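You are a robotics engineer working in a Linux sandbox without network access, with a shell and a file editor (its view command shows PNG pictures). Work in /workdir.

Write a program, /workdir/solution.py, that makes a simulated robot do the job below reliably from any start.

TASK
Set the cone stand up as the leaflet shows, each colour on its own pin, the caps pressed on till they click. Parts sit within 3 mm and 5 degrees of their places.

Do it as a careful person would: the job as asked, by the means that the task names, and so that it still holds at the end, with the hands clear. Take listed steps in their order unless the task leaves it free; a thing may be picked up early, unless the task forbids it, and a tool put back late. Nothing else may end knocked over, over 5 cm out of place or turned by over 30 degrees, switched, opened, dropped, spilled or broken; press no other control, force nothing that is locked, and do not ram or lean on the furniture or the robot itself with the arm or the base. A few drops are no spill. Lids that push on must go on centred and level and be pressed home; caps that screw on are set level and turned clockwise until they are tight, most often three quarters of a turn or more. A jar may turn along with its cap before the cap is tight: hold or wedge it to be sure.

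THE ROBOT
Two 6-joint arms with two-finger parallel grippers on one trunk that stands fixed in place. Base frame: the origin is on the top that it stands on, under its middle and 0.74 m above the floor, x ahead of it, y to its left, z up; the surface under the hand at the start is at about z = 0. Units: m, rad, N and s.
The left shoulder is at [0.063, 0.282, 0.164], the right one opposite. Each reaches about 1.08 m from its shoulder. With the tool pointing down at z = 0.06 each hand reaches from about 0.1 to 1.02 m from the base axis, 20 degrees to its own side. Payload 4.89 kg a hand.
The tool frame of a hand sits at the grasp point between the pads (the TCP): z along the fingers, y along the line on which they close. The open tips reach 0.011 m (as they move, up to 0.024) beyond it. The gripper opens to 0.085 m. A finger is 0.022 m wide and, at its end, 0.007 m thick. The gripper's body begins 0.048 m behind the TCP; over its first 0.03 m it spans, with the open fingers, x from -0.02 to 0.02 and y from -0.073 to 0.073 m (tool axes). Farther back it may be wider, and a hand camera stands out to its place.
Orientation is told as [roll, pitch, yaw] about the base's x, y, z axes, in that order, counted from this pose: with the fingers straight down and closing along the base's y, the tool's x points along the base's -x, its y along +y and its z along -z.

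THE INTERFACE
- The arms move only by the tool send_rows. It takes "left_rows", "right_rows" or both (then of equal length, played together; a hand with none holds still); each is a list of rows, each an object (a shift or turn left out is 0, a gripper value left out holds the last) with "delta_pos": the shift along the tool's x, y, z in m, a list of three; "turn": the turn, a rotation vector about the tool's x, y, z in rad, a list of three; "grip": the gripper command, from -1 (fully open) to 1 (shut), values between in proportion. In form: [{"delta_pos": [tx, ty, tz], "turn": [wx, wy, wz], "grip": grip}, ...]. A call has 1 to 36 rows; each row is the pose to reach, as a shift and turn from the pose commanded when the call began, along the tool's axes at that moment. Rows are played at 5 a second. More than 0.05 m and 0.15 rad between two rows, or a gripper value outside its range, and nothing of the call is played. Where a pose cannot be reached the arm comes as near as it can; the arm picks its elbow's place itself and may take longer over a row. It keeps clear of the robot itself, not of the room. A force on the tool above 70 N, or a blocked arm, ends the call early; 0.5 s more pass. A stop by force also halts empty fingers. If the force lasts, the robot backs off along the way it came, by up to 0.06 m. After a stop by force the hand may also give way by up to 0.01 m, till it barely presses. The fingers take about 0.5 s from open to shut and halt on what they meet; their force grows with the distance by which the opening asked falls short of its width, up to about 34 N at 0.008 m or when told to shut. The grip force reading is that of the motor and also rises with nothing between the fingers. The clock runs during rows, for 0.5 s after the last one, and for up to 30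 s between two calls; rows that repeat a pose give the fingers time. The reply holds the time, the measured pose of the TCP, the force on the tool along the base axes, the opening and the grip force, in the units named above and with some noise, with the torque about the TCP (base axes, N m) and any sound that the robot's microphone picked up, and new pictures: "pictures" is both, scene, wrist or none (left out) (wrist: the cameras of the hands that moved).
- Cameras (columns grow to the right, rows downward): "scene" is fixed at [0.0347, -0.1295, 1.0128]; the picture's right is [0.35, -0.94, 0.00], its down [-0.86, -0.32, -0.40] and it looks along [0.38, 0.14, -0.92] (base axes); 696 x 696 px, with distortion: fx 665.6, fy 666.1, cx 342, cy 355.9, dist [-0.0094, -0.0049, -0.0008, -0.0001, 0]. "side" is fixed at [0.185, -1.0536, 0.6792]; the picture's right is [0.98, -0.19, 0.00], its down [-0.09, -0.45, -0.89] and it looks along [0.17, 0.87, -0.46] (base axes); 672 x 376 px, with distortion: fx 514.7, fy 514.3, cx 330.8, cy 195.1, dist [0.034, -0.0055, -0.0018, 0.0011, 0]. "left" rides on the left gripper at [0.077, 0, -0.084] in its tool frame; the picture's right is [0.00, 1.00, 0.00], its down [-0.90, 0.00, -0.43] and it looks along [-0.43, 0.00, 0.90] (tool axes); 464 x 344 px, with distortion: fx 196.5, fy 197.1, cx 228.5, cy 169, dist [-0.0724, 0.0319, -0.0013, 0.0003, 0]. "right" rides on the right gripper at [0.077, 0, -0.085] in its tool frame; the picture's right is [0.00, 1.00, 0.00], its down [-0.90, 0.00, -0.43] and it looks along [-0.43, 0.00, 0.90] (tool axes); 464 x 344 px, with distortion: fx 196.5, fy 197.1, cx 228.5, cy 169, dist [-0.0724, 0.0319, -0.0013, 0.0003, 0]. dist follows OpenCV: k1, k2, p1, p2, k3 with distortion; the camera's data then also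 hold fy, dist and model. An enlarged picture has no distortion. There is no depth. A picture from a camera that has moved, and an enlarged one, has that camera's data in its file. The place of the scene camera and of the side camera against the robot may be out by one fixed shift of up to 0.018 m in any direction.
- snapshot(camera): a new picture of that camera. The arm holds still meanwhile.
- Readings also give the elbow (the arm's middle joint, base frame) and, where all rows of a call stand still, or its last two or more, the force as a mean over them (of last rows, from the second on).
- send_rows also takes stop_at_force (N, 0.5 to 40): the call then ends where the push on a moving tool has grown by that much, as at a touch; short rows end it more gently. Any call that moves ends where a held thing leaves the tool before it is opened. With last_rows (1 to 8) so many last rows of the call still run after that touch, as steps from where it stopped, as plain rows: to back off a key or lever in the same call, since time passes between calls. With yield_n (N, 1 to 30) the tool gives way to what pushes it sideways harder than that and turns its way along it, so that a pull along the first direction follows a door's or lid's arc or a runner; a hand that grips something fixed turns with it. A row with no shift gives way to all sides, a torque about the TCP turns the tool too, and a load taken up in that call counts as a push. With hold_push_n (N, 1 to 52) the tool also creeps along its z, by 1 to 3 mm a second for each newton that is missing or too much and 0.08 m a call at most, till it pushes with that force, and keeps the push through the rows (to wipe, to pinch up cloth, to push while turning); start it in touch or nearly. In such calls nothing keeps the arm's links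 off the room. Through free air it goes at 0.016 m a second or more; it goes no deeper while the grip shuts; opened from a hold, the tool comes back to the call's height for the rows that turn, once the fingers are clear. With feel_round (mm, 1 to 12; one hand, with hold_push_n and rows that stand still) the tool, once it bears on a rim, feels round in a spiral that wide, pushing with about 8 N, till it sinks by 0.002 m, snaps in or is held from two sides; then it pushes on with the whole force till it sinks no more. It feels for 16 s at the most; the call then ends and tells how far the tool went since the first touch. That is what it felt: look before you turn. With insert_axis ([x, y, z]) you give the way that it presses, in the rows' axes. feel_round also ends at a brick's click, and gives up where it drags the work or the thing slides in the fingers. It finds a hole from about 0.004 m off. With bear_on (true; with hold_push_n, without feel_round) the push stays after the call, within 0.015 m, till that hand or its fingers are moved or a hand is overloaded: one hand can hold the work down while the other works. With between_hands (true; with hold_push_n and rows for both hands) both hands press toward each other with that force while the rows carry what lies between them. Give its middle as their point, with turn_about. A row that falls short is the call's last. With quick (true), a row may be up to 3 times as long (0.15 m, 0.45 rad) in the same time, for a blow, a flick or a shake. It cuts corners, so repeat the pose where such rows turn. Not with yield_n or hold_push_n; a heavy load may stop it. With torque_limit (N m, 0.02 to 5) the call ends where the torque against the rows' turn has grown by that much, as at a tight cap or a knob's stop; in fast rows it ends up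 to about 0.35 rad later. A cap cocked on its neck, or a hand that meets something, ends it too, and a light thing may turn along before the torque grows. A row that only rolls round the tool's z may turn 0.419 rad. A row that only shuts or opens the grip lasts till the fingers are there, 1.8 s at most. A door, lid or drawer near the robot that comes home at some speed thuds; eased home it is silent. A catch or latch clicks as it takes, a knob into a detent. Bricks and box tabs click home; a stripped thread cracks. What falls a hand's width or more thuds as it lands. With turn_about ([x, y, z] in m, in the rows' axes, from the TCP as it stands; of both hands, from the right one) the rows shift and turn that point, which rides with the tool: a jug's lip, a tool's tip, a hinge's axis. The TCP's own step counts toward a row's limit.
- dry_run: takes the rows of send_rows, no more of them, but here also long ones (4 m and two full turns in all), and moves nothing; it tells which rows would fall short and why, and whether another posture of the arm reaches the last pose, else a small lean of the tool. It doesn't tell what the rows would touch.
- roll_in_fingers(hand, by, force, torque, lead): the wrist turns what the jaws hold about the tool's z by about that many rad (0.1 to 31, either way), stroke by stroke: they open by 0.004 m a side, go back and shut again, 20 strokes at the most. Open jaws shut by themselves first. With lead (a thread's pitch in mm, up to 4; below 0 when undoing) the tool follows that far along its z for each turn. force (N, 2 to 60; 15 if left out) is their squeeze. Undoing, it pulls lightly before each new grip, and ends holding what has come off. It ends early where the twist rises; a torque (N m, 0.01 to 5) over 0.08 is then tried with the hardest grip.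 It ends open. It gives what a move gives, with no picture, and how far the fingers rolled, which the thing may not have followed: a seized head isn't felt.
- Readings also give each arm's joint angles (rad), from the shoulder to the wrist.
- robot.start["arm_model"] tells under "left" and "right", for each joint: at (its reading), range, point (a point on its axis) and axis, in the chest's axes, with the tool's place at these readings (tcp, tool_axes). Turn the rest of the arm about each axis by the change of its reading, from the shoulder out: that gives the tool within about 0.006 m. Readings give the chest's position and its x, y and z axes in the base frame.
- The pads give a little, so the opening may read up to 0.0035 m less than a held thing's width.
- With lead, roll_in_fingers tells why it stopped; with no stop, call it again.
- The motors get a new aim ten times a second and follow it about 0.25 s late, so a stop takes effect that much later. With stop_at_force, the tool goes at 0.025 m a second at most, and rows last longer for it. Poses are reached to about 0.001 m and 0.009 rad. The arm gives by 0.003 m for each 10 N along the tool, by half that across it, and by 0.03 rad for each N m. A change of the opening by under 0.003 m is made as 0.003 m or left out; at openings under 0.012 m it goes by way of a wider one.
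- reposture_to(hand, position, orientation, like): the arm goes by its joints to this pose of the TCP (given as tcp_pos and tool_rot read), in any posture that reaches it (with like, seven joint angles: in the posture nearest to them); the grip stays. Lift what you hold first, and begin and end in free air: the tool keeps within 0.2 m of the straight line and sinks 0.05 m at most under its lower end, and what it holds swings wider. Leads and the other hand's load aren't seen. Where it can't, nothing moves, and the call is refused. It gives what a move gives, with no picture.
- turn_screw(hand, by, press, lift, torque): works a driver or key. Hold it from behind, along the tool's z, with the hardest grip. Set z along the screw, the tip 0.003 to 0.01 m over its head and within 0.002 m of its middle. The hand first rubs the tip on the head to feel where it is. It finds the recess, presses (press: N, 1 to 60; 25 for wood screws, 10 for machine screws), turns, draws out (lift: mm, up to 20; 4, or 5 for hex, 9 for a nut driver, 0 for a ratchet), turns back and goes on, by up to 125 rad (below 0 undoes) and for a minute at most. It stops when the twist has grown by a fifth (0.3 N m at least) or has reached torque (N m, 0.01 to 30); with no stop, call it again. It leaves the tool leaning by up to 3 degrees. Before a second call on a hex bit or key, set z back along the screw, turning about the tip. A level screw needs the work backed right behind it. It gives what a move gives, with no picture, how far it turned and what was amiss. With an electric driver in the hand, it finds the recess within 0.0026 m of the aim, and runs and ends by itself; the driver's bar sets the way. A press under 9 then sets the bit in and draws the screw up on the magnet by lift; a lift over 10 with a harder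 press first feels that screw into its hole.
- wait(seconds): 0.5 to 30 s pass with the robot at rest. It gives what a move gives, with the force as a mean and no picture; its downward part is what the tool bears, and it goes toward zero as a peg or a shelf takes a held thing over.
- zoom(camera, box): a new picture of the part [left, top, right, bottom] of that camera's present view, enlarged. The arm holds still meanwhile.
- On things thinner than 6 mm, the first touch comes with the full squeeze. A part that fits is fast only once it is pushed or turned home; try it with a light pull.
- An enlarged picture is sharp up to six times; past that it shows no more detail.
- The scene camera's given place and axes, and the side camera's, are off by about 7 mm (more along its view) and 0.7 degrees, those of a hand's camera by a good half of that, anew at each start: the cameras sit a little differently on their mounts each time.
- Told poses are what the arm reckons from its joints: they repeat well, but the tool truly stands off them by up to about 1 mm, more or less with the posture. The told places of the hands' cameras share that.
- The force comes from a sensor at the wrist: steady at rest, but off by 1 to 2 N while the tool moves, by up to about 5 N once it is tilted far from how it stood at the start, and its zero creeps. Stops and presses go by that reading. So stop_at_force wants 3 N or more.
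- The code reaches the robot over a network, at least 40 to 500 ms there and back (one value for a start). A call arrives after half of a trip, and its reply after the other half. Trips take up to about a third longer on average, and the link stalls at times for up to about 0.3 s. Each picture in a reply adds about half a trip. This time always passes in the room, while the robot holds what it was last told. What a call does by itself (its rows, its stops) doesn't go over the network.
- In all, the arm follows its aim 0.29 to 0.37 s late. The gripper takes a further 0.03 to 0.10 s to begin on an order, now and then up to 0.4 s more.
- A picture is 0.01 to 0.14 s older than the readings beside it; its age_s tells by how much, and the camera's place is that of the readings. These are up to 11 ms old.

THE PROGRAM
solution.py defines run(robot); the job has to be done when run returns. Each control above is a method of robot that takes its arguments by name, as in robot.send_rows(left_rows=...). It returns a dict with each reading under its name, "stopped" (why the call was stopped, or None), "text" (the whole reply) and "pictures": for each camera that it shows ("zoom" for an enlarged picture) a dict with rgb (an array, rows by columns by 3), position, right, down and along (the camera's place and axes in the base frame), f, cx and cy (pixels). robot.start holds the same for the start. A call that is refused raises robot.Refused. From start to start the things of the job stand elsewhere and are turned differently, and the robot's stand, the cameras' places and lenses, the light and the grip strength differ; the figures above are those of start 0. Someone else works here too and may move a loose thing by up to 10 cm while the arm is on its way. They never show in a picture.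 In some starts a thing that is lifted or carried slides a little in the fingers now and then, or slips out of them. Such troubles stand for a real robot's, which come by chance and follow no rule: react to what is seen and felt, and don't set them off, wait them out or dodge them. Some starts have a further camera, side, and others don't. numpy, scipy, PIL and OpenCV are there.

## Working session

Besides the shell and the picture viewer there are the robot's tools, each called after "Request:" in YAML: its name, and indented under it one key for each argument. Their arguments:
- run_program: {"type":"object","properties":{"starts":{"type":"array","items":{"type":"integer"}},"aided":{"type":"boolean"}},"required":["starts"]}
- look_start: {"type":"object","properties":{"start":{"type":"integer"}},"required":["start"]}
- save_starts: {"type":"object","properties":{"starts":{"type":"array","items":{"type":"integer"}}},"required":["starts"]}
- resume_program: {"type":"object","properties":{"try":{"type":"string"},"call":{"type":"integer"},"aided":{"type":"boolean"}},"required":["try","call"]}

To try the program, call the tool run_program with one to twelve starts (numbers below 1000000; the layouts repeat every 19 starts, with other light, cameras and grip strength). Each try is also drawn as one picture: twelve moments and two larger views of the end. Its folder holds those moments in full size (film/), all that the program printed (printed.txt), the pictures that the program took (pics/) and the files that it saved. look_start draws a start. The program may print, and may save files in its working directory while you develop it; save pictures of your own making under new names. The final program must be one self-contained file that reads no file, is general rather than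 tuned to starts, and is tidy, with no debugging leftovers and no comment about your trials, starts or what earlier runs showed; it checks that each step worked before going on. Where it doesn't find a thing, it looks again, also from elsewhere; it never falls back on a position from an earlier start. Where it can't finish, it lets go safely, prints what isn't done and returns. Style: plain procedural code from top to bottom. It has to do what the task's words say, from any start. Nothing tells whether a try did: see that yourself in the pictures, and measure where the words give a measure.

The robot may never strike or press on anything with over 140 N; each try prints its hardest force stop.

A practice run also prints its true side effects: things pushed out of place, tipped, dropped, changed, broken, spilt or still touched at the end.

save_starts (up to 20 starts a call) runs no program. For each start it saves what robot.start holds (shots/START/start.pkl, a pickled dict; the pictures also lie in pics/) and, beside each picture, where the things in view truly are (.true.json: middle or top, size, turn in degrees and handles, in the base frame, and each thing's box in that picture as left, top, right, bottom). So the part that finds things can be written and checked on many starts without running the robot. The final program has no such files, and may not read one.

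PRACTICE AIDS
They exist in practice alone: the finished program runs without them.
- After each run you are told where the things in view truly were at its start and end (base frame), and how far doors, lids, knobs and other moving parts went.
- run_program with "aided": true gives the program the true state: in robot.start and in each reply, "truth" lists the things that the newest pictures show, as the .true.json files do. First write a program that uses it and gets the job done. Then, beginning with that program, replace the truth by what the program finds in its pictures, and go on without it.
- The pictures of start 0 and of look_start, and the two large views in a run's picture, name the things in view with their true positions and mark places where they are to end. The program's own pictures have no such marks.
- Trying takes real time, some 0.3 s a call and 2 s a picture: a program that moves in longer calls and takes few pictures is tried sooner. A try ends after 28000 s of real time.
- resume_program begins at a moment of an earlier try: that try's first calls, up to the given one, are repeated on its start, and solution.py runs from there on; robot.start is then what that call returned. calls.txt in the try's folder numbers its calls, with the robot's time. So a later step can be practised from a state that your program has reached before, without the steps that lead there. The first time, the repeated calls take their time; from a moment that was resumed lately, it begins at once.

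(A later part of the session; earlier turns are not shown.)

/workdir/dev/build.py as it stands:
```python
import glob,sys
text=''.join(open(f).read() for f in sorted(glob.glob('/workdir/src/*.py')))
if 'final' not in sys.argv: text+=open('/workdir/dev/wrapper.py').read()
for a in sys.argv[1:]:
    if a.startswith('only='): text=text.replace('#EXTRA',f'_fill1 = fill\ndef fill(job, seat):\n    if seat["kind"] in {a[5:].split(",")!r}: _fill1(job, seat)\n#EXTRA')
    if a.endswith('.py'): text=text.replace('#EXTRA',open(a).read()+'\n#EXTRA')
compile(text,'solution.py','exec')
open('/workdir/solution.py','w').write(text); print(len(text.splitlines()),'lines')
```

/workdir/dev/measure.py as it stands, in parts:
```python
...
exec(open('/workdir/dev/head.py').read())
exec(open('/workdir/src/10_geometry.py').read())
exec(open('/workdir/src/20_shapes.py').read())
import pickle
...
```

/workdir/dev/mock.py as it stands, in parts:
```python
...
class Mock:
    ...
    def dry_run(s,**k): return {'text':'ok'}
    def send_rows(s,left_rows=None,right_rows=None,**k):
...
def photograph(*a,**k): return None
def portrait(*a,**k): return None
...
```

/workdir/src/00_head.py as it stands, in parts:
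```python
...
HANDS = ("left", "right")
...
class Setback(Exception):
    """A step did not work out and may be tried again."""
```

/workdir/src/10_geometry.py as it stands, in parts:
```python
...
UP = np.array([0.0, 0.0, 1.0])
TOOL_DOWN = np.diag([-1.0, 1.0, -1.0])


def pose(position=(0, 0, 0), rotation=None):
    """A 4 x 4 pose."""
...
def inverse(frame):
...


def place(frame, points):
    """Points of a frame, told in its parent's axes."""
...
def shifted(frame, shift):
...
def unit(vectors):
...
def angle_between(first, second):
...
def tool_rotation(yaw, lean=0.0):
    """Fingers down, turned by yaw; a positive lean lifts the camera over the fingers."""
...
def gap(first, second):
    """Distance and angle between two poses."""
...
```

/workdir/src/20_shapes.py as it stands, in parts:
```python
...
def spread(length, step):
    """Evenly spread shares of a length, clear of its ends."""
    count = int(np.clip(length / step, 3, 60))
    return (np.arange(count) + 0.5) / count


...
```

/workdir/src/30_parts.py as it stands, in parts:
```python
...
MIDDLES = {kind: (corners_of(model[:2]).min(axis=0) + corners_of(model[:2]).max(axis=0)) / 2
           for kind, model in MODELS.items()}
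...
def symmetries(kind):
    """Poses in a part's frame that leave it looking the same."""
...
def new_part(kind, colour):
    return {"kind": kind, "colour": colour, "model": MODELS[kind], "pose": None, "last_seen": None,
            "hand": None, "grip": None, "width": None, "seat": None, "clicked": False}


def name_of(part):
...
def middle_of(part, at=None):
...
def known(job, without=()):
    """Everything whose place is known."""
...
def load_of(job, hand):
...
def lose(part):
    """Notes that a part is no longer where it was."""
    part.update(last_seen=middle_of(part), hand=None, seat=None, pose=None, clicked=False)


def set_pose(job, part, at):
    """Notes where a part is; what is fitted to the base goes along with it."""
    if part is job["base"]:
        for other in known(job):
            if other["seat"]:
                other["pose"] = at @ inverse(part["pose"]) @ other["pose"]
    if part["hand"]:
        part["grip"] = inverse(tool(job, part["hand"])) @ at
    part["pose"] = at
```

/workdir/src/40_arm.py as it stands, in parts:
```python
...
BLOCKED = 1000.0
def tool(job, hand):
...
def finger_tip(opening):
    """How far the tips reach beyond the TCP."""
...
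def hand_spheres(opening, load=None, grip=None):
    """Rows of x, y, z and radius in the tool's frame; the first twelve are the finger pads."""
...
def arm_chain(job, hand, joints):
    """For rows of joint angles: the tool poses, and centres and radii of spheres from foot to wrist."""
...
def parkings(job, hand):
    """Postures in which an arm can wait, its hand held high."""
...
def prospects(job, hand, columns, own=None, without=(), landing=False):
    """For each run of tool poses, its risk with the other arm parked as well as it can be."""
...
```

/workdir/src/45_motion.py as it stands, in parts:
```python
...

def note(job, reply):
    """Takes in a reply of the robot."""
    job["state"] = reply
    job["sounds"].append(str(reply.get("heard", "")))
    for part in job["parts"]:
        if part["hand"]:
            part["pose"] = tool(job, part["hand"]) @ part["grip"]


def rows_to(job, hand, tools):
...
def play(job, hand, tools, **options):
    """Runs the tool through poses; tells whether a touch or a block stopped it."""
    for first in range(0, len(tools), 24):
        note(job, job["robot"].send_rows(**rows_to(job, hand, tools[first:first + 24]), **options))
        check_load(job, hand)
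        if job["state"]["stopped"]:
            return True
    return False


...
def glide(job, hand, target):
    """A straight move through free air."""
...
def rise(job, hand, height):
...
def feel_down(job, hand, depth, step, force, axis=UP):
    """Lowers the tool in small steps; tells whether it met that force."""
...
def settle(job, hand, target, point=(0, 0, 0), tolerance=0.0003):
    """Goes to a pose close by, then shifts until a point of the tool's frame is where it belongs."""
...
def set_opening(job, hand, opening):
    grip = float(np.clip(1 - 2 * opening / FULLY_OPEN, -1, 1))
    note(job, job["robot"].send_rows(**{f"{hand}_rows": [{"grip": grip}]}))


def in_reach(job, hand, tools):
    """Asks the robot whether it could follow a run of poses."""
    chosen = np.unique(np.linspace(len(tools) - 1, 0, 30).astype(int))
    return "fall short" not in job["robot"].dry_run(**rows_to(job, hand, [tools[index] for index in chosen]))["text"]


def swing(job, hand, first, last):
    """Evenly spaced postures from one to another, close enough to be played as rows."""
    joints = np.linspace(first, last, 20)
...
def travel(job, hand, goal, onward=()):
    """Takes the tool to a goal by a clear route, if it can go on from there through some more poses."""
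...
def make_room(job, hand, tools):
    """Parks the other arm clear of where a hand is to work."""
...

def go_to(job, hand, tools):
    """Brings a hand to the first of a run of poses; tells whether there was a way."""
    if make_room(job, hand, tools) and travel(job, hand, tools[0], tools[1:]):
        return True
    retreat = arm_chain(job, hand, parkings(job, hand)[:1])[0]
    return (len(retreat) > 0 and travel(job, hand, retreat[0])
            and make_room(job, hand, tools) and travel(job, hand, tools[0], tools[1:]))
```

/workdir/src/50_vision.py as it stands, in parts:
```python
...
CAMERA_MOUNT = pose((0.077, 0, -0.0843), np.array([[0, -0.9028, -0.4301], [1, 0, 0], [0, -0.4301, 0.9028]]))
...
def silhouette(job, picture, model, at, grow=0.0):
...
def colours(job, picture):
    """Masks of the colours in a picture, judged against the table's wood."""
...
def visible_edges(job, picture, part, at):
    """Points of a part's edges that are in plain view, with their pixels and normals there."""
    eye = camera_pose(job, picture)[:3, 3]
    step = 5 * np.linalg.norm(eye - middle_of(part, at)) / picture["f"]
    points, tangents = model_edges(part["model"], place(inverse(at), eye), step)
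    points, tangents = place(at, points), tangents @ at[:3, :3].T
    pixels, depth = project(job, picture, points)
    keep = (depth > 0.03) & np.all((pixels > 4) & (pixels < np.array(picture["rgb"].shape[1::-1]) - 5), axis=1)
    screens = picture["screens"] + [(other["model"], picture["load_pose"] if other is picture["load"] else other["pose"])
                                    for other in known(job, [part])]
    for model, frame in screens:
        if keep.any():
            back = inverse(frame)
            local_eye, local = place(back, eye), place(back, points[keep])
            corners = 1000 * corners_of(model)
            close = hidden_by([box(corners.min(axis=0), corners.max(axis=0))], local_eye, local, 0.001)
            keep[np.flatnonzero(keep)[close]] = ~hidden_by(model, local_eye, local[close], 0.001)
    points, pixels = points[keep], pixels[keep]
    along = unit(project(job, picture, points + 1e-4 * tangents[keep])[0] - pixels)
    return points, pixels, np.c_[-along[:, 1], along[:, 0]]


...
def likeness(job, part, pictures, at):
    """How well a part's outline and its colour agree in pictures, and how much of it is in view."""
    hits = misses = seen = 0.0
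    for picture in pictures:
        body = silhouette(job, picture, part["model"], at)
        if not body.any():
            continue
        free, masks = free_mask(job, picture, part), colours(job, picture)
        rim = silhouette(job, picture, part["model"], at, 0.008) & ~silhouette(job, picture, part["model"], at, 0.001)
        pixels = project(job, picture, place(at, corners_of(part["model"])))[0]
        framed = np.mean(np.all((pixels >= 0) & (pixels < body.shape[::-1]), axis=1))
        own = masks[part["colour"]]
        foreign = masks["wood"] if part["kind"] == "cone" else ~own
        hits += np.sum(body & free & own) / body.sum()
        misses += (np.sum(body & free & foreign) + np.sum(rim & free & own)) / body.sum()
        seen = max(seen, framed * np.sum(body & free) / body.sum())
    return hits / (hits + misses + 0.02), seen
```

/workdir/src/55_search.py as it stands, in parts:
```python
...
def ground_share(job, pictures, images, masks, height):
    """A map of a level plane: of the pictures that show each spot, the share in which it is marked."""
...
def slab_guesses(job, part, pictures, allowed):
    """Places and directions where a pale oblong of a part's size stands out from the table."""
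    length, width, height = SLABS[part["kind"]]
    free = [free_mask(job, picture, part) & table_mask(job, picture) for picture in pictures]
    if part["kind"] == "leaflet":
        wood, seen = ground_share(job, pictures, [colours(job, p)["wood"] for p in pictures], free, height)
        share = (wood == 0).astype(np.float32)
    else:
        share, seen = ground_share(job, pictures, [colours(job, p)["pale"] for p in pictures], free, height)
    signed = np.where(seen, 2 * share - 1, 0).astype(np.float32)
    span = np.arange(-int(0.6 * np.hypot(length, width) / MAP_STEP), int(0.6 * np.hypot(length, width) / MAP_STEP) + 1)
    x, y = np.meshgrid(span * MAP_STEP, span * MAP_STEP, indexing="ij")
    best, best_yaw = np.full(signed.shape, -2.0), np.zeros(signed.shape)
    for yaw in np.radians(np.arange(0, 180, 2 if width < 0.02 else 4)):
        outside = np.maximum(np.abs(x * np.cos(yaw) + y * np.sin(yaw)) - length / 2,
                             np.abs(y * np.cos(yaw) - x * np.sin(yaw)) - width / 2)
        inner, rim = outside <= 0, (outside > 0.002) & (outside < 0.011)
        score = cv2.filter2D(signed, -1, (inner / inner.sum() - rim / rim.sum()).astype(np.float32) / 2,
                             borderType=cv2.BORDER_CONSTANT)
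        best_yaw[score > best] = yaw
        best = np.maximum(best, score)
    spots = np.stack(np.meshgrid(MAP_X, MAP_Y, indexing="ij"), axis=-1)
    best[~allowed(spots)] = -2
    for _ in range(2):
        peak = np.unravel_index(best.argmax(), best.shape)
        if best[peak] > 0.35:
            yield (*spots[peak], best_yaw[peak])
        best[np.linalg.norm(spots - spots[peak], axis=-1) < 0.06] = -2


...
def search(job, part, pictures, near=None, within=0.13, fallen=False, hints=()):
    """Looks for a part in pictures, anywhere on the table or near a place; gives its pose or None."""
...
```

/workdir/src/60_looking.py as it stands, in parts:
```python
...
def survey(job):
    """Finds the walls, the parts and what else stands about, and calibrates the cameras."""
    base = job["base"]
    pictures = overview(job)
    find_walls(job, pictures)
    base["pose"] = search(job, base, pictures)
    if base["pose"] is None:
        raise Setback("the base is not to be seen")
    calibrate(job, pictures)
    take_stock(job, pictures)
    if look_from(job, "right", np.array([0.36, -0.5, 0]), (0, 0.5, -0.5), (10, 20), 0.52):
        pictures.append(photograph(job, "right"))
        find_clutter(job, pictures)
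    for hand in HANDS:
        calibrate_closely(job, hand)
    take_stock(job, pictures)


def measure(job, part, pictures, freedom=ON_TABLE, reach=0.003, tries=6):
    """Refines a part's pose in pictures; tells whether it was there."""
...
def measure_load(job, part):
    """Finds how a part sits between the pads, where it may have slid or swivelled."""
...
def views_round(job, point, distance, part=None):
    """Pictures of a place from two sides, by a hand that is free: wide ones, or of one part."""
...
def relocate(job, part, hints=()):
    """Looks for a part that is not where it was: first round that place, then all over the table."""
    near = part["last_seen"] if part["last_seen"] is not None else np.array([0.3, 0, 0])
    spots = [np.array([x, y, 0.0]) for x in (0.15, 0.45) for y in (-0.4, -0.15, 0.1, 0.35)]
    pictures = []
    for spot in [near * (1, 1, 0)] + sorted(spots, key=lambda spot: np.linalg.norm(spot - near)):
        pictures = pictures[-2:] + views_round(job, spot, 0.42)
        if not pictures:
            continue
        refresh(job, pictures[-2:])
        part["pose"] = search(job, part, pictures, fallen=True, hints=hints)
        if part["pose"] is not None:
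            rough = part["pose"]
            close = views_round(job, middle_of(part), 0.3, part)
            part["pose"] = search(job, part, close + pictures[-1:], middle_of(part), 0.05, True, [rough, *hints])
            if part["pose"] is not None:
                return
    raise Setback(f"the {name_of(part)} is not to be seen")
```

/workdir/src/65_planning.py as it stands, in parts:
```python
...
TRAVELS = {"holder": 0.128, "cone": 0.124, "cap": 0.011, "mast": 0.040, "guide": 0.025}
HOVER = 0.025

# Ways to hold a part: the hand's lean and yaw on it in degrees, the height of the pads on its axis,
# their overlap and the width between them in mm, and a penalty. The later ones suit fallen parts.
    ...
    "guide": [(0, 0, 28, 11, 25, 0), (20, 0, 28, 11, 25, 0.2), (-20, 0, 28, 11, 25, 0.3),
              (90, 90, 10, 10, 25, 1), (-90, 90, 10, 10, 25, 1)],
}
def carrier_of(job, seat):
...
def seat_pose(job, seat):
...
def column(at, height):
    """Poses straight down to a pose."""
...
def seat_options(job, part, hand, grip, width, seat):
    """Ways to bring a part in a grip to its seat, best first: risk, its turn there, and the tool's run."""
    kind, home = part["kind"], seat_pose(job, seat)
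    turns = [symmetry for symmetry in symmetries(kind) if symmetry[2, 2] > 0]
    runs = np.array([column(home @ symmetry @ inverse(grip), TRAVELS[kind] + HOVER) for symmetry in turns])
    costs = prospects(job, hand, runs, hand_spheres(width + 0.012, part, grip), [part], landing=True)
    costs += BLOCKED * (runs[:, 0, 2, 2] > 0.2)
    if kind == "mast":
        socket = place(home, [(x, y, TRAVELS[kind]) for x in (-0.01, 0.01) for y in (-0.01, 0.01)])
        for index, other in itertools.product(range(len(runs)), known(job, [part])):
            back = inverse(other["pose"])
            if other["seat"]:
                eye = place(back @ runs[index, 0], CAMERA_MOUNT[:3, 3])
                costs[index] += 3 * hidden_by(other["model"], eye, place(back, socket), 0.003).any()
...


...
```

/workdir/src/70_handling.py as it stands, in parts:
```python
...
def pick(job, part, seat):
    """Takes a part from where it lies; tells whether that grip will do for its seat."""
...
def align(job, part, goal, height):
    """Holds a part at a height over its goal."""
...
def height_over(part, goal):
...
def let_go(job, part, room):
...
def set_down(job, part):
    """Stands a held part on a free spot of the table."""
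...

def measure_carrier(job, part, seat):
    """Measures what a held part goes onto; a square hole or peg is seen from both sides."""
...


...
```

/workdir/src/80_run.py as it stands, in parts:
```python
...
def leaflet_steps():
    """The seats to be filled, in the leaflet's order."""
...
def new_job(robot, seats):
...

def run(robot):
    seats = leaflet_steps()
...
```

View /workdir/view/a.png

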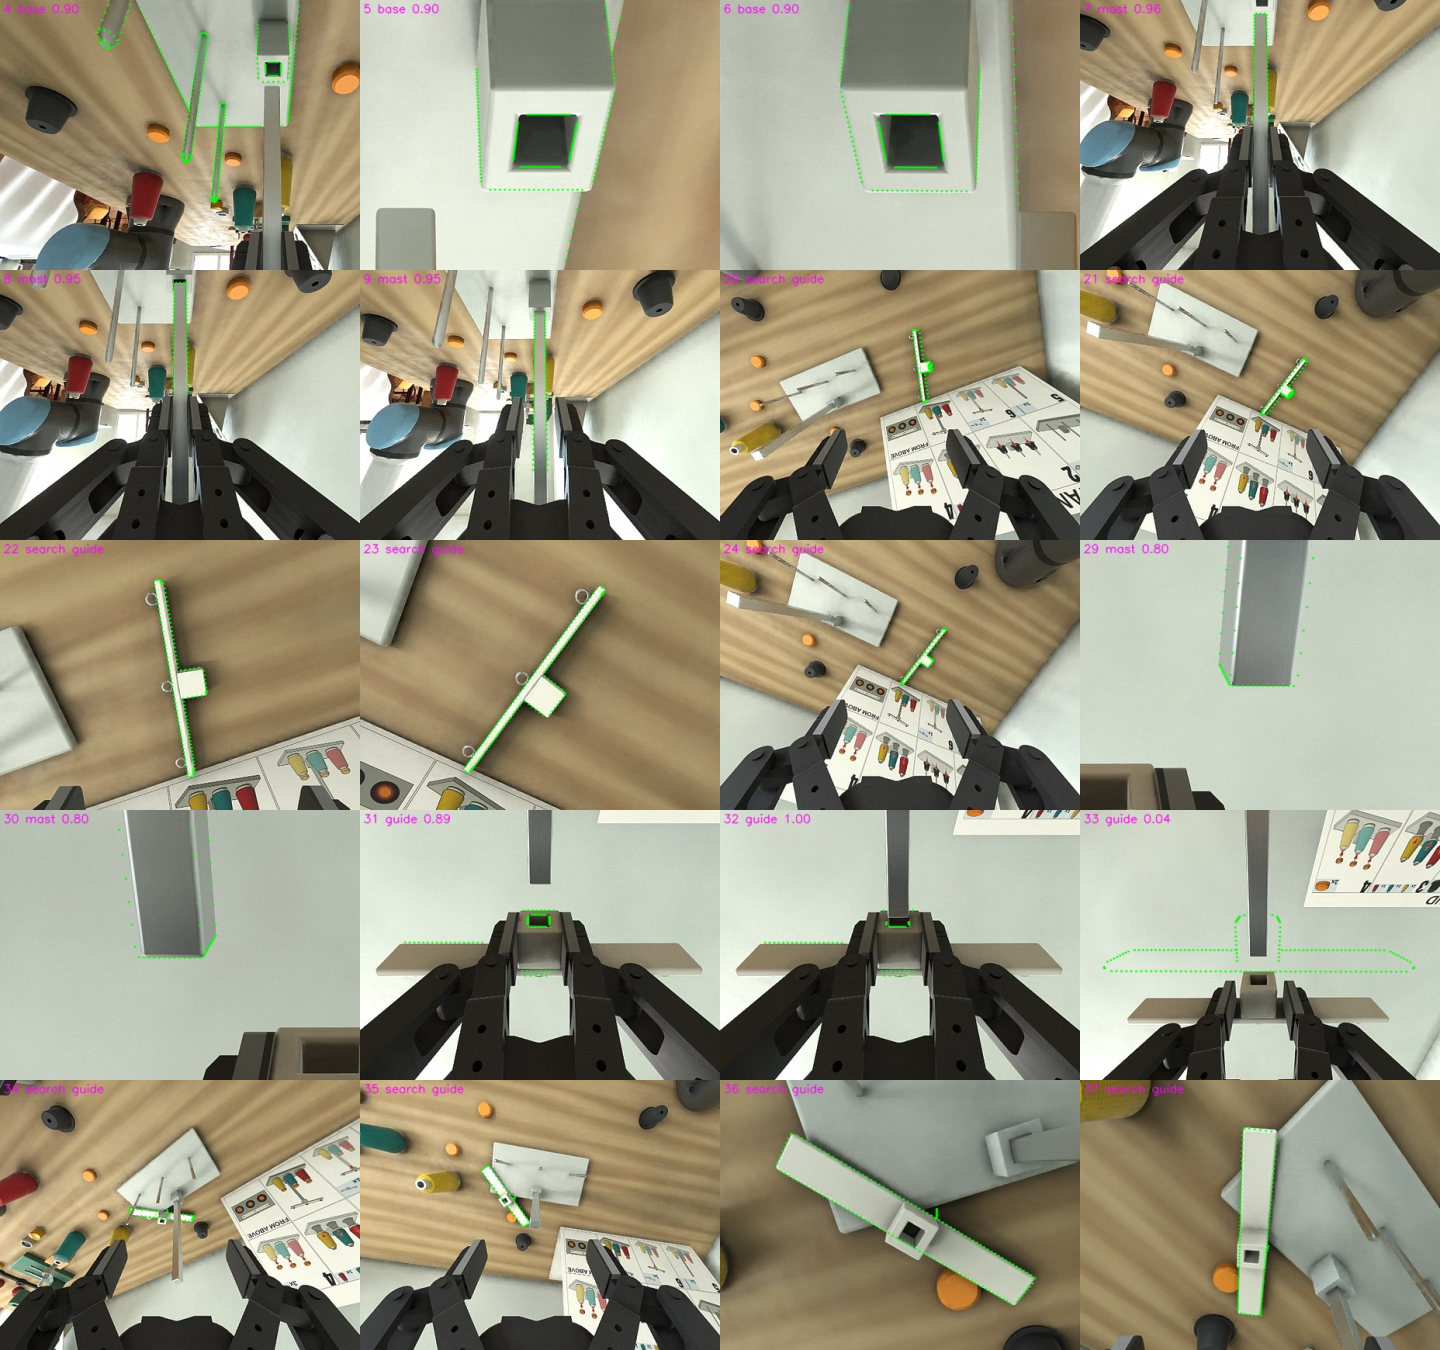

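```bash
cd /workdir && python3 - <<'EOF'
import re
def sub(path, old, new, count=1):
    t=open(path).read()
    assert t.count(old)>=1, (path, old)
    open(path,'w').write(t.replace(old,new) if count==0 else t.replace(old,new,count))
sub('src/20_shapes.py','np.clip(length / step, 3, 60)','np.clip(length / step, 3, 240)')

# parts
sub('src/30_parts.py','''"seat": None, "clicked": False}''','''"seat": None, "pressed": False, "sought": False}''')
sub('src/30_parts.py','''seat=None, pose=None, clicked=False)''','''seat=None, pose=None, pressed=False, sought=False)''')
sub('src/30_parts.py','''def set_pose(job, part, at):
    """Notes where a part is; what is fitted to the base goes along with it."""
    if part is job["base"]:
        for other in known(job):
            if other["seat"]:
                other["pose"] = at @ inverse(part["pose"]) @ other["pose"]
''','''def riders(job, part, at):
    """The parts that are fitted to a part, each with where it would be if that part were at a pose."""
    return [(other, at @ inverse(part["pose"]) @ other["pose"])
            for other in known(job) if other["seat"] and part is job["base"]]


def set_pose(job, part, at):
    """Notes where a part is; what is fitted to it goes along."""
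    for other, moved in riders(job, part, at):
        other["pose"] = moved
''')

# vision
sub('src/50_vision.py','''    screens = picture["screens"] + [(other["model"], picture["load_pose"] if other is picture["load"] else other["pose"])
                                    for other in known(job, [part])]
''','''    riding = riders(job, part, at)
    screens = picture["screens"] + [(other["model"], moved) for other, moved in riding]
    screens += [(other["model"], picture["load_pose"] if other is picture["load"] else other["pose"])
                for other in known(job, [part, *(other for other, _ in riding)])]
''')
sub('src/50_vision.py','''        hits += np.sum(body & free & own) / body.sum()
        misses += (np.sum(body & free & foreign) + np.sum(rim & free & own)) / body.sum()
        seen = max(seen, framed * np.sum(body & free) / body.sum())
''','''        seen = max(seen, framed * np.sum(body & free) / body.sum())
        for other, moved in riders(job, part, at):
            free = free & ~silhouette(job, picture, other["model"], moved, 0.003)
        hits += np.sum(body & free & own) / body.sum()
        misses += (np.sum(body & free & foreign) + np.sum(rim & free & own)) / body.sum()
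''')
sub('src/55_search.py','''    else:
        share, seen = ground_share(job, pictures, [colours(job, p)["pale"] for p in pictures], free, height)
''','''    else:
        if any(other["seat"] for other in job["parts"]):
            free = [mask & (colours(job, p)["pale"] | colours(job, p)["wood"]) for mask, p in zip(free, pictures)]
        share, seen = ground_share(job, pictures, [colours(job, p)["pale"] for p in pictures], free, height)
''')

# motion
sub('src/45_motion.py','''        note(job, job["robot"].send_rows(**rows_to(job, hand, tools[first:first + 24]), **options))
        check_load''','''        send(job, **rows_to(job, hand, tools[first:first + 24]), **options)
        check_load''')
sub('src/45_motion.py','''    note(job, job["robot"].send_rows(**{f"{hand}_rows": [{"grip": grip}]}))''','''    send(job, **{f"{hand}_rows": [{"grip": grip}]})''')
sub('src/45_motion.py','''def note(job, reply):
    """Takes in a reply of the robot."""
    job["state"] = reply
    job["sounds"].append(str(reply.get("heard", "")))
''','''def send(job, **rows):
    """Has the robot play rows, and takes in its reply."""
    try:
        job["state"] = job["robot"].send_rows(**rows)
    except job["robot"].Refused as refusal:
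        raise Setback(f"a move was refused: {refusal}") from refusal
    job["sounds"].append(str(job["state"].get("heard", "")))
''')
sub('src/45_motion.py','''    return "fall short" not in job["robot"].dry_run(**rows_to(job, hand, [tools[index] for index in chosen]))["text"]
''','''    try:
        return "fall short" not in job["robot"].dry_run(**rows_to(job, hand, [tools[index] for index in chosen]))["text"]
    except job["robot"].Refused:
        return False
''')
sub('src/45_motion.py','''def go_to(job, hand, tools):
    """Brings a hand to the first of a run of poses; tells whether there was a way."""
    if make_room(job, hand, tools) and travel(job, hand, tools[0], tools[1:]):
        return True
    retreat = arm_chain(job, hand, parkings(job, hand)[:1])[0]
    return (len(retreat) > 0 and travel(job, hand, retreat[0])
            and make_room(job, hand, tools) and travel(job, hand, tools[0], tools[1:]))
''','''def park(job, hand):
    """Takes a hand up and away from the work; tells whether there was a way."""
    return any(travel(job, hand, goal) for goal in arm_chain(job, hand, parkings(job, hand)[:4])[0])


def go_to(job, hand, tools):
    """Brings a hand to the first of a run of poses; tells whether there was a way."""
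    if make_room(job, hand, tools) and travel(job, hand, tools[0], tools[1:]):
        return True
    return park(job, hand) and make_room(job, hand, tools) and travel(job, hand, tools[0], tools[1:])
''')

# looking
sub('src/60_looking.py','''    base["pose"] = search(job, base, pictures)
    if base["pose"] is None:
        raise Setback("the base is not to be seen")
''','''    base["pose"] = search(job, base, pictures)
    for x, y in itertools.product((0.3, 0.5), (0.0, 0.25, -0.25)):
        if base["pose"] is None:
            pictures += views_round(job, np.array([x, y, 0]), 0.5)
            base["pose"] = search(job, base, pictures)
    if base["pose"] is None:
        raise Setback("the base is not to be seen")
''')
sub('src/60_looking.py','''    near = part["last_seen"] if part["last_seen"] is not None else np.array([0.3, 0, 0])
''','''    part["sought"] = True
    near = part["last_seen"] if part["last_seen"] is not None else np.array([0.3, 0, 0])
''')
t=open('src/60_looking.py').read().rstrip('\n')
t+='''


def relocate_base(job):
    """Looks for the base, with all that is fitted to it, round the place where it was."""
    base = job["base"]
    for _ in range(3):
        pictures = views_round(job, middle_of(base), 0.45)
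        at = search(job, base, pictures, middle_of(base), 0.16, hints=[base["pose"]]) if pictures else None
        if at is not None:
            return set_pose(job, base, at)
    raise Setback("the base is not to be seen")


'''
open('src/60_looking.py','w').write(t)

# planning
sub('src/65_planning.py','''HOVER = 0.025
''','''HOVER = 0.025
CLEAR_OF_PINS = 0.17
''')
sub('src/65_planning.py','''    runs = np.array([column(home @ symmetry @ inverse(grip), TRAVELS[kind] + HOVER) for symmetry in turns])
''','''    height = max(TRAVELS[kind] + HOVER, CLEAR_OF_PINS - home[2, 3])
    runs = np.array([column(home @ symmetry @ inverse(grip), height) for symmetry in turns])
''')
sub('src/65_planning.py','''place(back @ runs[index, 0], CAMERA_MOUNT[:3, 3])''','''place(back @ runs[index, 3], CAMERA_MOUNT[:3, 3])''')
sub('src/65_planning.py','''(90, 90, 10, 10, 25, 1), (-90, 90, 10, 10, 25, 1)],''','''(90, 90, 10, 10, 25, 1), (-90, 90, 10, 10, 25, 1),
              (135, 90, 8, 7, 25, 2), (-135, 90, 8, 7, 25, 2)],''')
EOF
python3 - <<'EOF'
t=open('/workdir/src/70_handling.py').read()
head=t[:t.index('def measure_carrier')]
head+='''def check_base(job, hand, close_ups=()):
    """Measures the base with a hand's camera; if it has been moved, it is looked for."""
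    base = job["base"]
    freedom = np.diag([0.003, 0.003, 0.001, 0.002, 0.002, 0.02])
    if not measure(job, base, [portrait(job, hand, base), *close_ups], freedom, tries=12):
        relocate_base(job)
        raise Setback("the base was not where it had been")


def measure_mouth(job, part, seat):
    """Measures the pin, socket or mast that a held part hangs over; a square one is seen from both sides."""
    hand, carrier = part["hand"], carrier_of(job, seat)
    mouth, here = place(seat_pose(job, seat), TRAVELS[part["kind"]] * UP), tool(job, hand)
    pictures = []
    if part["kind"] in ("mast", "guide"):
        for side in (-0.03, 0.03):
            glide(job, hand, here @ pose((0, side, 0)))
            pictures.append(photograph(job, hand, mouth, 0.025))
        glide(job, hand, here)
    else:
        pictures.append(photograph(job, hand, mouth, 0.03))
    if carrier is job["base"]:
        check_base(job, hand, pictures)
    elif not measure(job, carrier, pictures, np.diag([0.002, 0.002, 0.001, 0.008, 0.008, 0.02]), tries=12):
        relocate_base(job)
        raise Setback("the mast was not where it had been")


def thread(job, part, goal):
    """Feeds a held part onto its pin or into its socket, trying beside the aim where it meets the rim."""
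    hand, mouth = part["hand"], TRAVELS[part["kind"]]
    sideways = unit(tool(job, hand)[:3, 1] * (1, 1, 0))
    for along, across in ((0, 0), (0, 0), (1, 0), (-1, 0), (0, 0.8), (0, -0.8), (2, 0), (-2, 0)):
        aim = shifted(goal, (along * np.cross(sideways, UP) + across * sideways) / 1000)
        for height in (0.005, 0.002):
            measure_load(job, part)
            align(job, part, aim, mouth + height)
        feel_down(job, hand, 0.008, 0.0006, 5, goal[:3, 2])
        if height_over(part, goal) < mouth - 0.003:
            return
        rise(job, hand, 0.006)
    rise(job, hand, HOVER)
    raise Setback(f"the {name_of(part)} does not go in")


def clicked(job):
    return any("snap" in sound or "click" in sound for sound in job["sounds"])


def review(job, hand, part):
    """Looks at where a part that was let go has come to rest."""
    if not measure(job, part, [portrait(job, hand, part)], np.diag([0.001, 0.001, 0.003, 0.015, 0.015, 0.03]), tries=12):
        lose(part)


def insert(job, part, seat):
    """Brings a held part over its seat, lowers it home and lets go; tells whether there was a way."""
    hand, kind = part["hand"], part["kind"]
    for _, symmetry, run in seat_options(job, part, hand, part["grip"], part["width"], seat)[:4]:
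        if go_to(job, hand, run):
            break
    else:
        return False
    before = part["grip"]
    measure_load(job, part)
    if gap(before, part["grip"])[0] > 0.006 or gap(before, part["grip"])[1] > 0.08:
        raise Setback(f"the {name_of(part)} has slid in the fingers")
    if kind == "mast":
        check_base(job, hand)
    align(job, part, seat_pose(job, seat) @ symmetry, TRAVELS[kind] + HOVER)
    measure_mouth(job, part, seat)
    goal = seat_pose(job, seat) @ symmetry
    thread(job, part, goal)
    job["sounds"].clear()
    if not feel_down(job, hand, height_over(part, goal) - 0.006, 0.003, 8, goal[:3, 2]):
        feel_down(job, hand, height_over(part, goal) + 0.009, 0.0008, 30 if kind == "cap" else 5, goal[:3, 2])
    part["pressed"] = clicked(job)
    let_go(job, part, 0.012)
    part["pose"] = seat_pose(job, seat)
    if kind == "mast" or tool(job, hand)[2, 2] > -0.3:
        glide(job, hand, tool(job, hand) @ pose((0, 0, -0.05)))
    else:
        rise(job, hand, TRAVELS[kind] + HOVER)
    review(job, hand, part)
    if kind != "guide":
        check_base(job, hand)
    return True


def press(job, part, seat):
    """Pushes a cap that sits on its pin home with the tips of shut fingers."""
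    top = place(seat_pose(job, seat), (0, 0, 2 * MIDDLES["cap"][2] + finger_tip(0)))
    runs = np.array([column(pose(top, tool_rotation(yaw)), 0.05) for yaw in np.arange(0, 6.2, np.pi / 6)])
    ways = [(cost, hand, run) for hand in HANDS if not load_of(job, hand)
            for cost, run in zip(prospects(job, hand, runs + pose(0.006 * UP) - pose(), hand_spheres(0), [part]), runs)]
    for cost, hand, run in sorted(ways, key=lambda way: way[0])[:4]:
        set_opening(job, hand, 0)
        if cost < BLOCKED and go_to(job, hand, run):
            break
    else:
        raise Setback("no hand can get at the cap to press it")
    review(job, hand, part)
    if part["pose"] is not None:
        settle(job, hand, pose((*middle_of(part)[:2], top[2] + 0.015), run[0, :3, :3]))
        part["pressed"] = feel_down(job, hand, 0.032, 0.0008, 38)
        rise(job, hand, 0.06)
        review(job, hand, part)


def sits_at(job, part, seat, across, height, tilt):
    """Whether a part is at a seat, to within distances across and along its axis, and an angle."""
    offset = inverse(seat_pose(job, seat)) @ part["pose"]
    turns = symmetries(part["kind"]) if part["kind"] in ("mast", "guide") else []
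    for symmetry in turns:
        offset = min(offset, offset @ symmetry, key=lambda frame: gap(frame, pose())[1])
    angle = gap(offset, pose())[1] if turns else angle_between(offset[:3, 2], UP)
    return np.linalg.norm(offset[:2, 3]) < across and abs(offset[2, 3]) < height and angle < tilt


def is_home(job, part, seat):
    """Whether a part sits at its seat, well within what the job allows; a cap has to be pressed on too."""
    if part["kind"] == "cap":
        return part["pressed"] and sits_at(job, part, seat, 0.003, 0.0025, 0.15)
    return sits_at(job, part, seat, 0.0025, 0.0025, 0.07)


def fill(job, seat):
    """Gets a part of the right kind onto a seat, one step at a time, each from what is known by then."""
    direct = True
    while seat["setbacks"] < 12:
        fitting = [part for part in job["parts"] if (part["kind"], part["colour"]) == (seat["kind"], seat["colour"])
                   and not part["seat"]]
        at_hand = [part for part in fitting if part["pose"] is not None]
        missing = [part for part in job["parts"][2:] if part["pose"] is None and not part["sought"]]
        try:
            if missing or not at_hand:
                part = (missing or fitting)[0]
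                relocate(job, part, [seat_pose(job, seat)] * (part["kind"] == seat["kind"]))
                continue
            part = min(at_hand, key=lambda part: (not part["hand"], not sits_at(job, part, seat, 0.02, 0.15, 0.5),
                                                  part["pose"][2, 2] > 0.9))
            if part["hand"]:
                measure_load(job, part)
                if not (direct and insert(job, part, seat)):
                    set_down(job, part)
            elif is_home(job, part, seat):
                part["seat"] = seat
                return
            elif part["kind"] == "cap" and sits_at(job, part, seat, 0.003, 0.009, 0.2):
                press(job, part, seat)
            else:
                direct = pick(job, part, seat)
            seat["setbacks"] += 0.25
        except Setback as setback:
            seat["setbacks"] += 1
            print(f"{setback}; trying again")
    raise Setback(f"the {name_of(seat)} could not be fitted")


'''
open('/workdir/src/70_handling.py','w').write(head)
t=open('/workdir/src/80_run.py').read()
t=t[:t.index('def run(robot)')]+'''def stand_clear(job):
    """Sets down what is still held and takes both hands away."""
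    for hand in HANDS:
        try:
            if load_of(job, hand):
                set_down(job, load_of(job, hand))
            park(job, hand)
        except Setback as setback:
            print(setback)


def run(robot):
    seats = leaflet_steps()
    job = new_job(robot, seats)
    try:
        survey(job)
        for seat in seats:
            fill(job, seat)
    except Setback as setback:
        print(f"Stopping: {setback}")
    stand_clear(job)
    undone = [name_of(seat) for seat in seats if not any(part["seat"] is seat for part in job["parts"])]
    print("Not done: " + ", ".join(undone) if undone else "The cone stand is set up.")
'''
open('/workdir/src/80_run.py','w').write(t)
EOF
cd /workdir; grep -n "note(" src/*.py dev/mock.py dev/wrapper.py; cat dev/mock.py dev/t_find.py dev/load.py
```

```text
"""Kinematic mock: real planner, stubbed vision. usage: mock.py layouts..."""
exec(open('/workdir/dev/load.py').read())
np.set_printoptions(precision=3,suppress=True,linewidth=160)
S=surveys(); BY={s%19:s for s in S}
import os
def world(s):
    f=f'/workdir/dev/cache/world{s}.pkl'
    if os.path.exists(f): return pickle.load(open(f,'rb'))
    lens=pickle.load(open('/workdir/shots/0/start.pkl','rb'))
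    class R: start=lens
    job=new_job(R,leaflet_steps()); pics=[]
    for z in S[BY[s]][0][1:]:
        job['state']=z['reading']; pics.append(read_picture(job,z['cam'],z))
    find_walls(job,pics); job['base']['pose']=search(job,job['base'],pics); calibrate(job,pics); take_stock(job,pics)
    for p in job['parts']:
        if p['pose'] is None:
            print('missing',name_of(p)); c=next(t for t in truth(s) if p['colour'] in t['name'])['centre']; p['pose']=flat_pose(*c[:2])
    D=job['clutter'].data; D=D[(D[:,2]<0.14)&(D[:,1]<-0.4)]
    w=([p['pose'] for p in job['parts']],job['walls'],D); os.makedirs('/workdir/dev/cache',exist_ok=True); pickle.dump(w,open(f,'wb')); return w
class Mock:
    class Refused(Exception): pass
    def __init__(s,layout):
        s.start=pickle.load(open(f'/workdir/shots/{layout}/start.pkl','rb')); s.st={k:v for k,v in s.start.items() if k!='pictures'}; s.st['text']='x'; s.st['stopped']=None; s.rows=0; s.calls=0; s.least=(9,None)
        for h in HANDS: s.put(h,pose((0.42,0.29*SIDE[h],0.42),TOOL_DOWN))
        s.start.update(s.st)
    def put(s,h,T): s.st[h+'_tcp_pos']=T[:3,3].tolist(); s.st[h+'_tool_rot']=Rotation.from_matrix(T[:3,:3]@TOOL_DOWN).as_euler('xyz').tolist()
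    def dry_run(s,**k): return {'text':'ok'}
    def send_rows(s,left_rows=None,right_rows=None,**k):
        h='left' if left_rows else 'right'; rows=left_rows or right_rows; T0=T=tool({'state':s.st},h); s.rows+=len(rows); s.calls+=1; assert len(rows)<=36
        for r in rows:
            N=T0@pose(r.get('delta_pos',(0,0,0)),turn(r.get('turn',(0,0,0)))); d,a=gap(T,N); assert d<0.05 and a<0.15,(d,a)
            if 'grip' in r: s.st[h+'_gripper_width']=(1-r['grip'])*0.0425 if r['grip']<1 else s.st[h+'_gripper_width']-0.02
            T=N
            p=load_of(s.job,h)
            if 'stop_at_force' in k and p and s.seat and (T@p['grip'])[2,3]<seat_pose(s.job,s.seat)[2,3] and np.linalg.norm((T@p['grip']-seat_pose(s.job,s.seat))[:2,3])<0.01: s.put(h,T); return dict(s.st,stopped='force')
        s.put(h,T); s.st['text']='x'*(s.calls%50); return dict(s.st)
def photograph(*a,**k): return None
def portrait(*a,**k): return None
def measure(*a,**k): return True
def refresh(*a): return False
def measure_load(*a): pass
_calibrate=calibrate
def calibrate(job,pics):
    if pics and pics[0] is not None: _calibrate(job,pics)
def setup(layout):
    r=Mock(layout); seats=leaflet_steps(); job=r.job=new_job(r,seats)
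    poses,job['walls'],D=world(layout); job['clutter']=cKDTree(np.vstack([D,-9*UP]))
    for p,at in zip(job['parts'],poses): p['pose']=at
    return r,job,seats
_travel=travel; FAILS=[]
def travel(job,hand,goal,*a):
    ok=_travel(job,hand,goal,*a)
    if not ok: FAILS.append((hand,goal[:3,3].round(2).tolist()))
    return ok
if __name__=='__main__':
  for layout in [int(a) for a in sys.argv[1:]]:
    r,job,seats=setup(layout); t0=time.time(); FAILS.clear(); r.seat=None
    try:
        look_from(job,"right",np.array([0.36,-0.5,0]),(0,0.5,-0.5),(10,20),0.52) or print('no side look')
        for h in HANDS: calibrate_closely(job,h)
        for seat in seats: r.kind=seat['kind']; r.seat=seat; fill(job,seat)
    except Setback as e: print('NOT DONE',e)
    print(layout,'calls',r.calls,'rows',r.rows,f'{time.time()-t0:.0f}s','failed routes',FAILS,flush=True)
exec(open('/workdir/dev/t_survey.py').read().split("if __name__")[0])
for s in [int(a) for a in sys.argv[1:]] or S:
    t0=time.time(); job=mkjob(); pics=[]
    for z in S[s][0][1:]:
        job['state']=z['reading']; pics.append(read_picture(job,z['cam'],z))
    find_walls(job,pics); job['base']['pose']=search(job,job['base'],pics); calibrate(job,pics); take_stock(job,pics)
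    T=truth(s); errs=[]
    for part in job['parts']:
        if part['pose'] is None: errs.append('MISSING'); continue
        c=(part['pose']@inverse(RESTS[part['kind']][0]))[:2,3]
        key={'cone':part['colour'],'base':'stand base','cap':'cone cap'}.get(part['kind'],part['kind'])
        errs.append(f"{round(1e3*min(np.linalg.norm(c-t['centre'][:2]) for t in T if key in t['name']))}/{likeness(job,part,pics,part['pose'])[0]*100:.0f}")
    print(s,*errs,f'{time.time()-t0:.0f}s',flush=True)
import glob,sys,pickle,time
sys.path.insert(0,'/workdir/dev')
for _f in sorted(glob.glob('/workdir/src/*.py')): exec(compile(open(_f).read(),_f,'exec'))
from data import *
from sheet import sheet
```

```bash
cd /workdir && python3 - <<'EOF'
def sub(path, old, new):
    t=open(path).read()
    assert t.count(old)==1, (path, old, t.count(old))
    open(path,'w').write(t.replace(old,new))
p='src/70_handling.py'
sub(p,'''    runs = np.array([column(pose(top, tool_rotation(yaw)), 0.05) for yaw in np.arange(0, 6.2, np.pi / 6)])
''','''    runs = np.array([column(pose(top + 0.006 * UP, tool_rotation(yaw)), 0.045) for yaw in TWELVE_WAYS])
''')
sub(p,'''prospects(job, hand, runs + pose(0.006 * UP) - pose(), hand_spheres(0), [part])''','''prospects(job, hand, runs, hand_spheres(0), [part])''')
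sub(p,'''def sits_at(job, part, seat, across, height, tilt):
    """Whether a part is at a seat, to within distances across and along its axis, and an angle."""
    offset = inverse(seat_pose(job, seat)) @ part["pose"]
    turns = symmetries(part["kind"]) if part["kind"] in ("mast", "guide") else []
    for symmetry in turns:
        offset = min(offset, offset @ symmetry, key=lambda frame: gap(frame, pose())[1])
    angle = gap(offset, pose())[1] if turns else angle_between(offset[:3, 2], UP)
''','''def offset_from(job, part, seat):
    """A part's pose in a seat's frame, in the turn of the part that comes closest."""
    offsets = inverse(seat_pose(job, seat)) @ part["pose"] @ np.array(symmetries(part["kind"]))
    return max(offsets, key=np.trace)


def sits_at(job, part, seat, across, height, tilt):
    """Whether a part is at a seat, to within distances across and along its axis, and an angle."""
    offset = offset_from(job, part, seat)
    angle = gap(offset, pose())[1] if part["kind"] in ("mast", "guide") else angle_between(offset[:3, 2], UP)
''')
sub(p,'''                part["seat"] = seat
''','''                part.update(pose=seat_pose(job, seat) @ offset_from(job, part, seat), seat=seat)
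''')
sub('src/10_geometry.py','''TOOL_DOWN = np.diag([-1.0, 1.0, -1.0])
''','''TOOL_DOWN = np.diag([-1.0, 1.0, -1.0])
TWELVE_WAYS = np.arange(12) * np.pi / 6
''')
sub('src/65_planning.py','''for yaw in np.arange(0, 6.2, np.pi / 6)]''','''for yaw in TWELVE_WAYS]''')
EOF
export OMP_NUM_THREADS=1
(python3 dev/mock.py 0 1 2 3 4 5 6 7 8 > /tmp/m1.txt 2>&1 &) ; python3 dev/mock.py 9 10 11 12 13 14 15 16 17 > /tmp/m2.txt 2>&1; sleep 20; cut -c1-250 /tmp/m1.txt /tmp/m2.txt | grep -v "trying again" | head -60
```

```text
NOT DONE the cap could not be fitted
0 calls 437 rows 3416 11s failed routes []
NOT DONE the cap could not be fitted
1 calls 439 rows 3423 12s failed routes []
NOT DONE the cap could not be fitted
2 calls 442 rows 3479 12s failed routes []
NOT DONE the cap could not be fitted
3 calls 442 rows 3425 11s failed routes []
no side look
NOT DONE the cap could not be fitted
4 calls 440 rows 3467 12s failed routes []
NOT DONE the cap could not be fitted
5 calls 439 rows 3347 12s failed routes []
NOT DONE the cap could not be fitted
6 calls 437 rows 3427 12s failed routes []
no side look
NOT DONE the cap could not be fitted
7 calls 444 rows 3449 16s failed routes [('right', [0.36, -0.5, 0.42]), ('right', [0.36, -0.5, 0.42]), ('right', [0.42, -0.53, 0.41]), ('right', [0.42, -0.53, 0.41]), ('right', [0.36, -0.5, 0.42]), ('right', [0.36, -0.5, 0.42])]
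NOT DONE the cap could not be fitted
8 calls 440 rows 3446 13s failed routes [('left', [0.41, 0.29, 0.43]), ('left', [0.22, 0.29, 0.49])]
NOT DONE the cap could not be fitted
9 calls 441 rows 3438 12s failed routes []
NOT DONE the cap could not be fitted
10 calls 434 rows 3371 11s failed routes []
NOT DONE the cap could not be fitted
11 calls 436 rows 3495 11s failed routes []
no side look
NOT DONE the cap could not be fitted
12 calls 441 rows 3469 11s failed routes []
NOT DONE the cap could not be fitted
13 calls 440 rows 3408 12s failed routes []
NOT DONE the cap could not be fitted
14 calls 438 rows 3408 11s failed routes []
NOT DONE the cap could not be fitted
15 calls 438 rows 3381 13s failed routes []
NOT DONE the cap could not be fitted
16 calls 438 rows 3424 12s failed routes []
NOT DONE the cap could not be fitted
17 calls 438 rows 3387 10s failed routes []
```

```bash
cd /workdir && sed -i "s/return dict(s.st,stopped='force')/return dict(s.st,stopped='force',heard='snap')/" dev/mock.py && export OMP_NUM_THREADS=1 && (python3 dev/mock.py 0 1 2 3 4 5 6 7 8 > /tmp/m1.txt 2>&1 &) ; python3 dev/mock.py 9 10 11 12 13 14 15 16 17 > /tmp/m2.txt 2>&1; sleep 15; cut -c1-200 /tmp/m1.txt /tmp/m2.txt | head -40; python3 dev/build.py
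```

```text
0 calls 251 rows 1723 8s failed routes []
1 calls 255 rows 1807 16s failed routes [('right', [0.42, -0.54, 0.43]), ('right', [0.27, -0.42, 0.49]), ('right', [0.44, -0.4, 0.43]), ('right', [0.25, -0.34, 0.49])]
2 calls 253 rows 1782 8s failed routes []
3 calls 255 rows 1762 8s failed routes []
no side look
4 calls 252 rows 1746 9s failed routes []
5 calls 249 rows 1611 8s failed routes []
6 calls 248 rows 1724 8s failed routes []
no side look
7 calls 256 rows 1727 12s failed routes [('right', [0.36, -0.5, 0.42]), ('right', [0.36, -0.5, 0.42]), ('right', [0.42, -0.53, 0.41]), ('right', [0.42, -0.53, 0.41]), ('right', [0.36, -0.5, 0.42]), ('
8 calls 252 rows 1738 10s failed routes [('left', [0.41, 0.29, 0.43]), ('left', [0.22, 0.29, 0.49])]
9 calls 254 rows 1758 9s failed routes []
10 calls 248 rows 1704 11s failed routes [('right', [0.34, -0.67, 0.43]), ('right', [0.42, -0.54, 0.43]), ('right', [0.25, -0.5, 0.49]), ('right', [0.27, -0.42, 0.49])]
11 calls 248 rows 1742 8s failed routes []
no side look
12 calls 254 rows 1778 8s failed routes []
13 calls 247 rows 1637 8s failed routes []
14 calls 251 rows 1677 7s failed routes []
15 calls 249 rows 1633 9s failed routes []
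16 calls 249 rows 1673 9s failed routes []
17 calls 250 rows 1665 8s failed routes []
1857 lines
```

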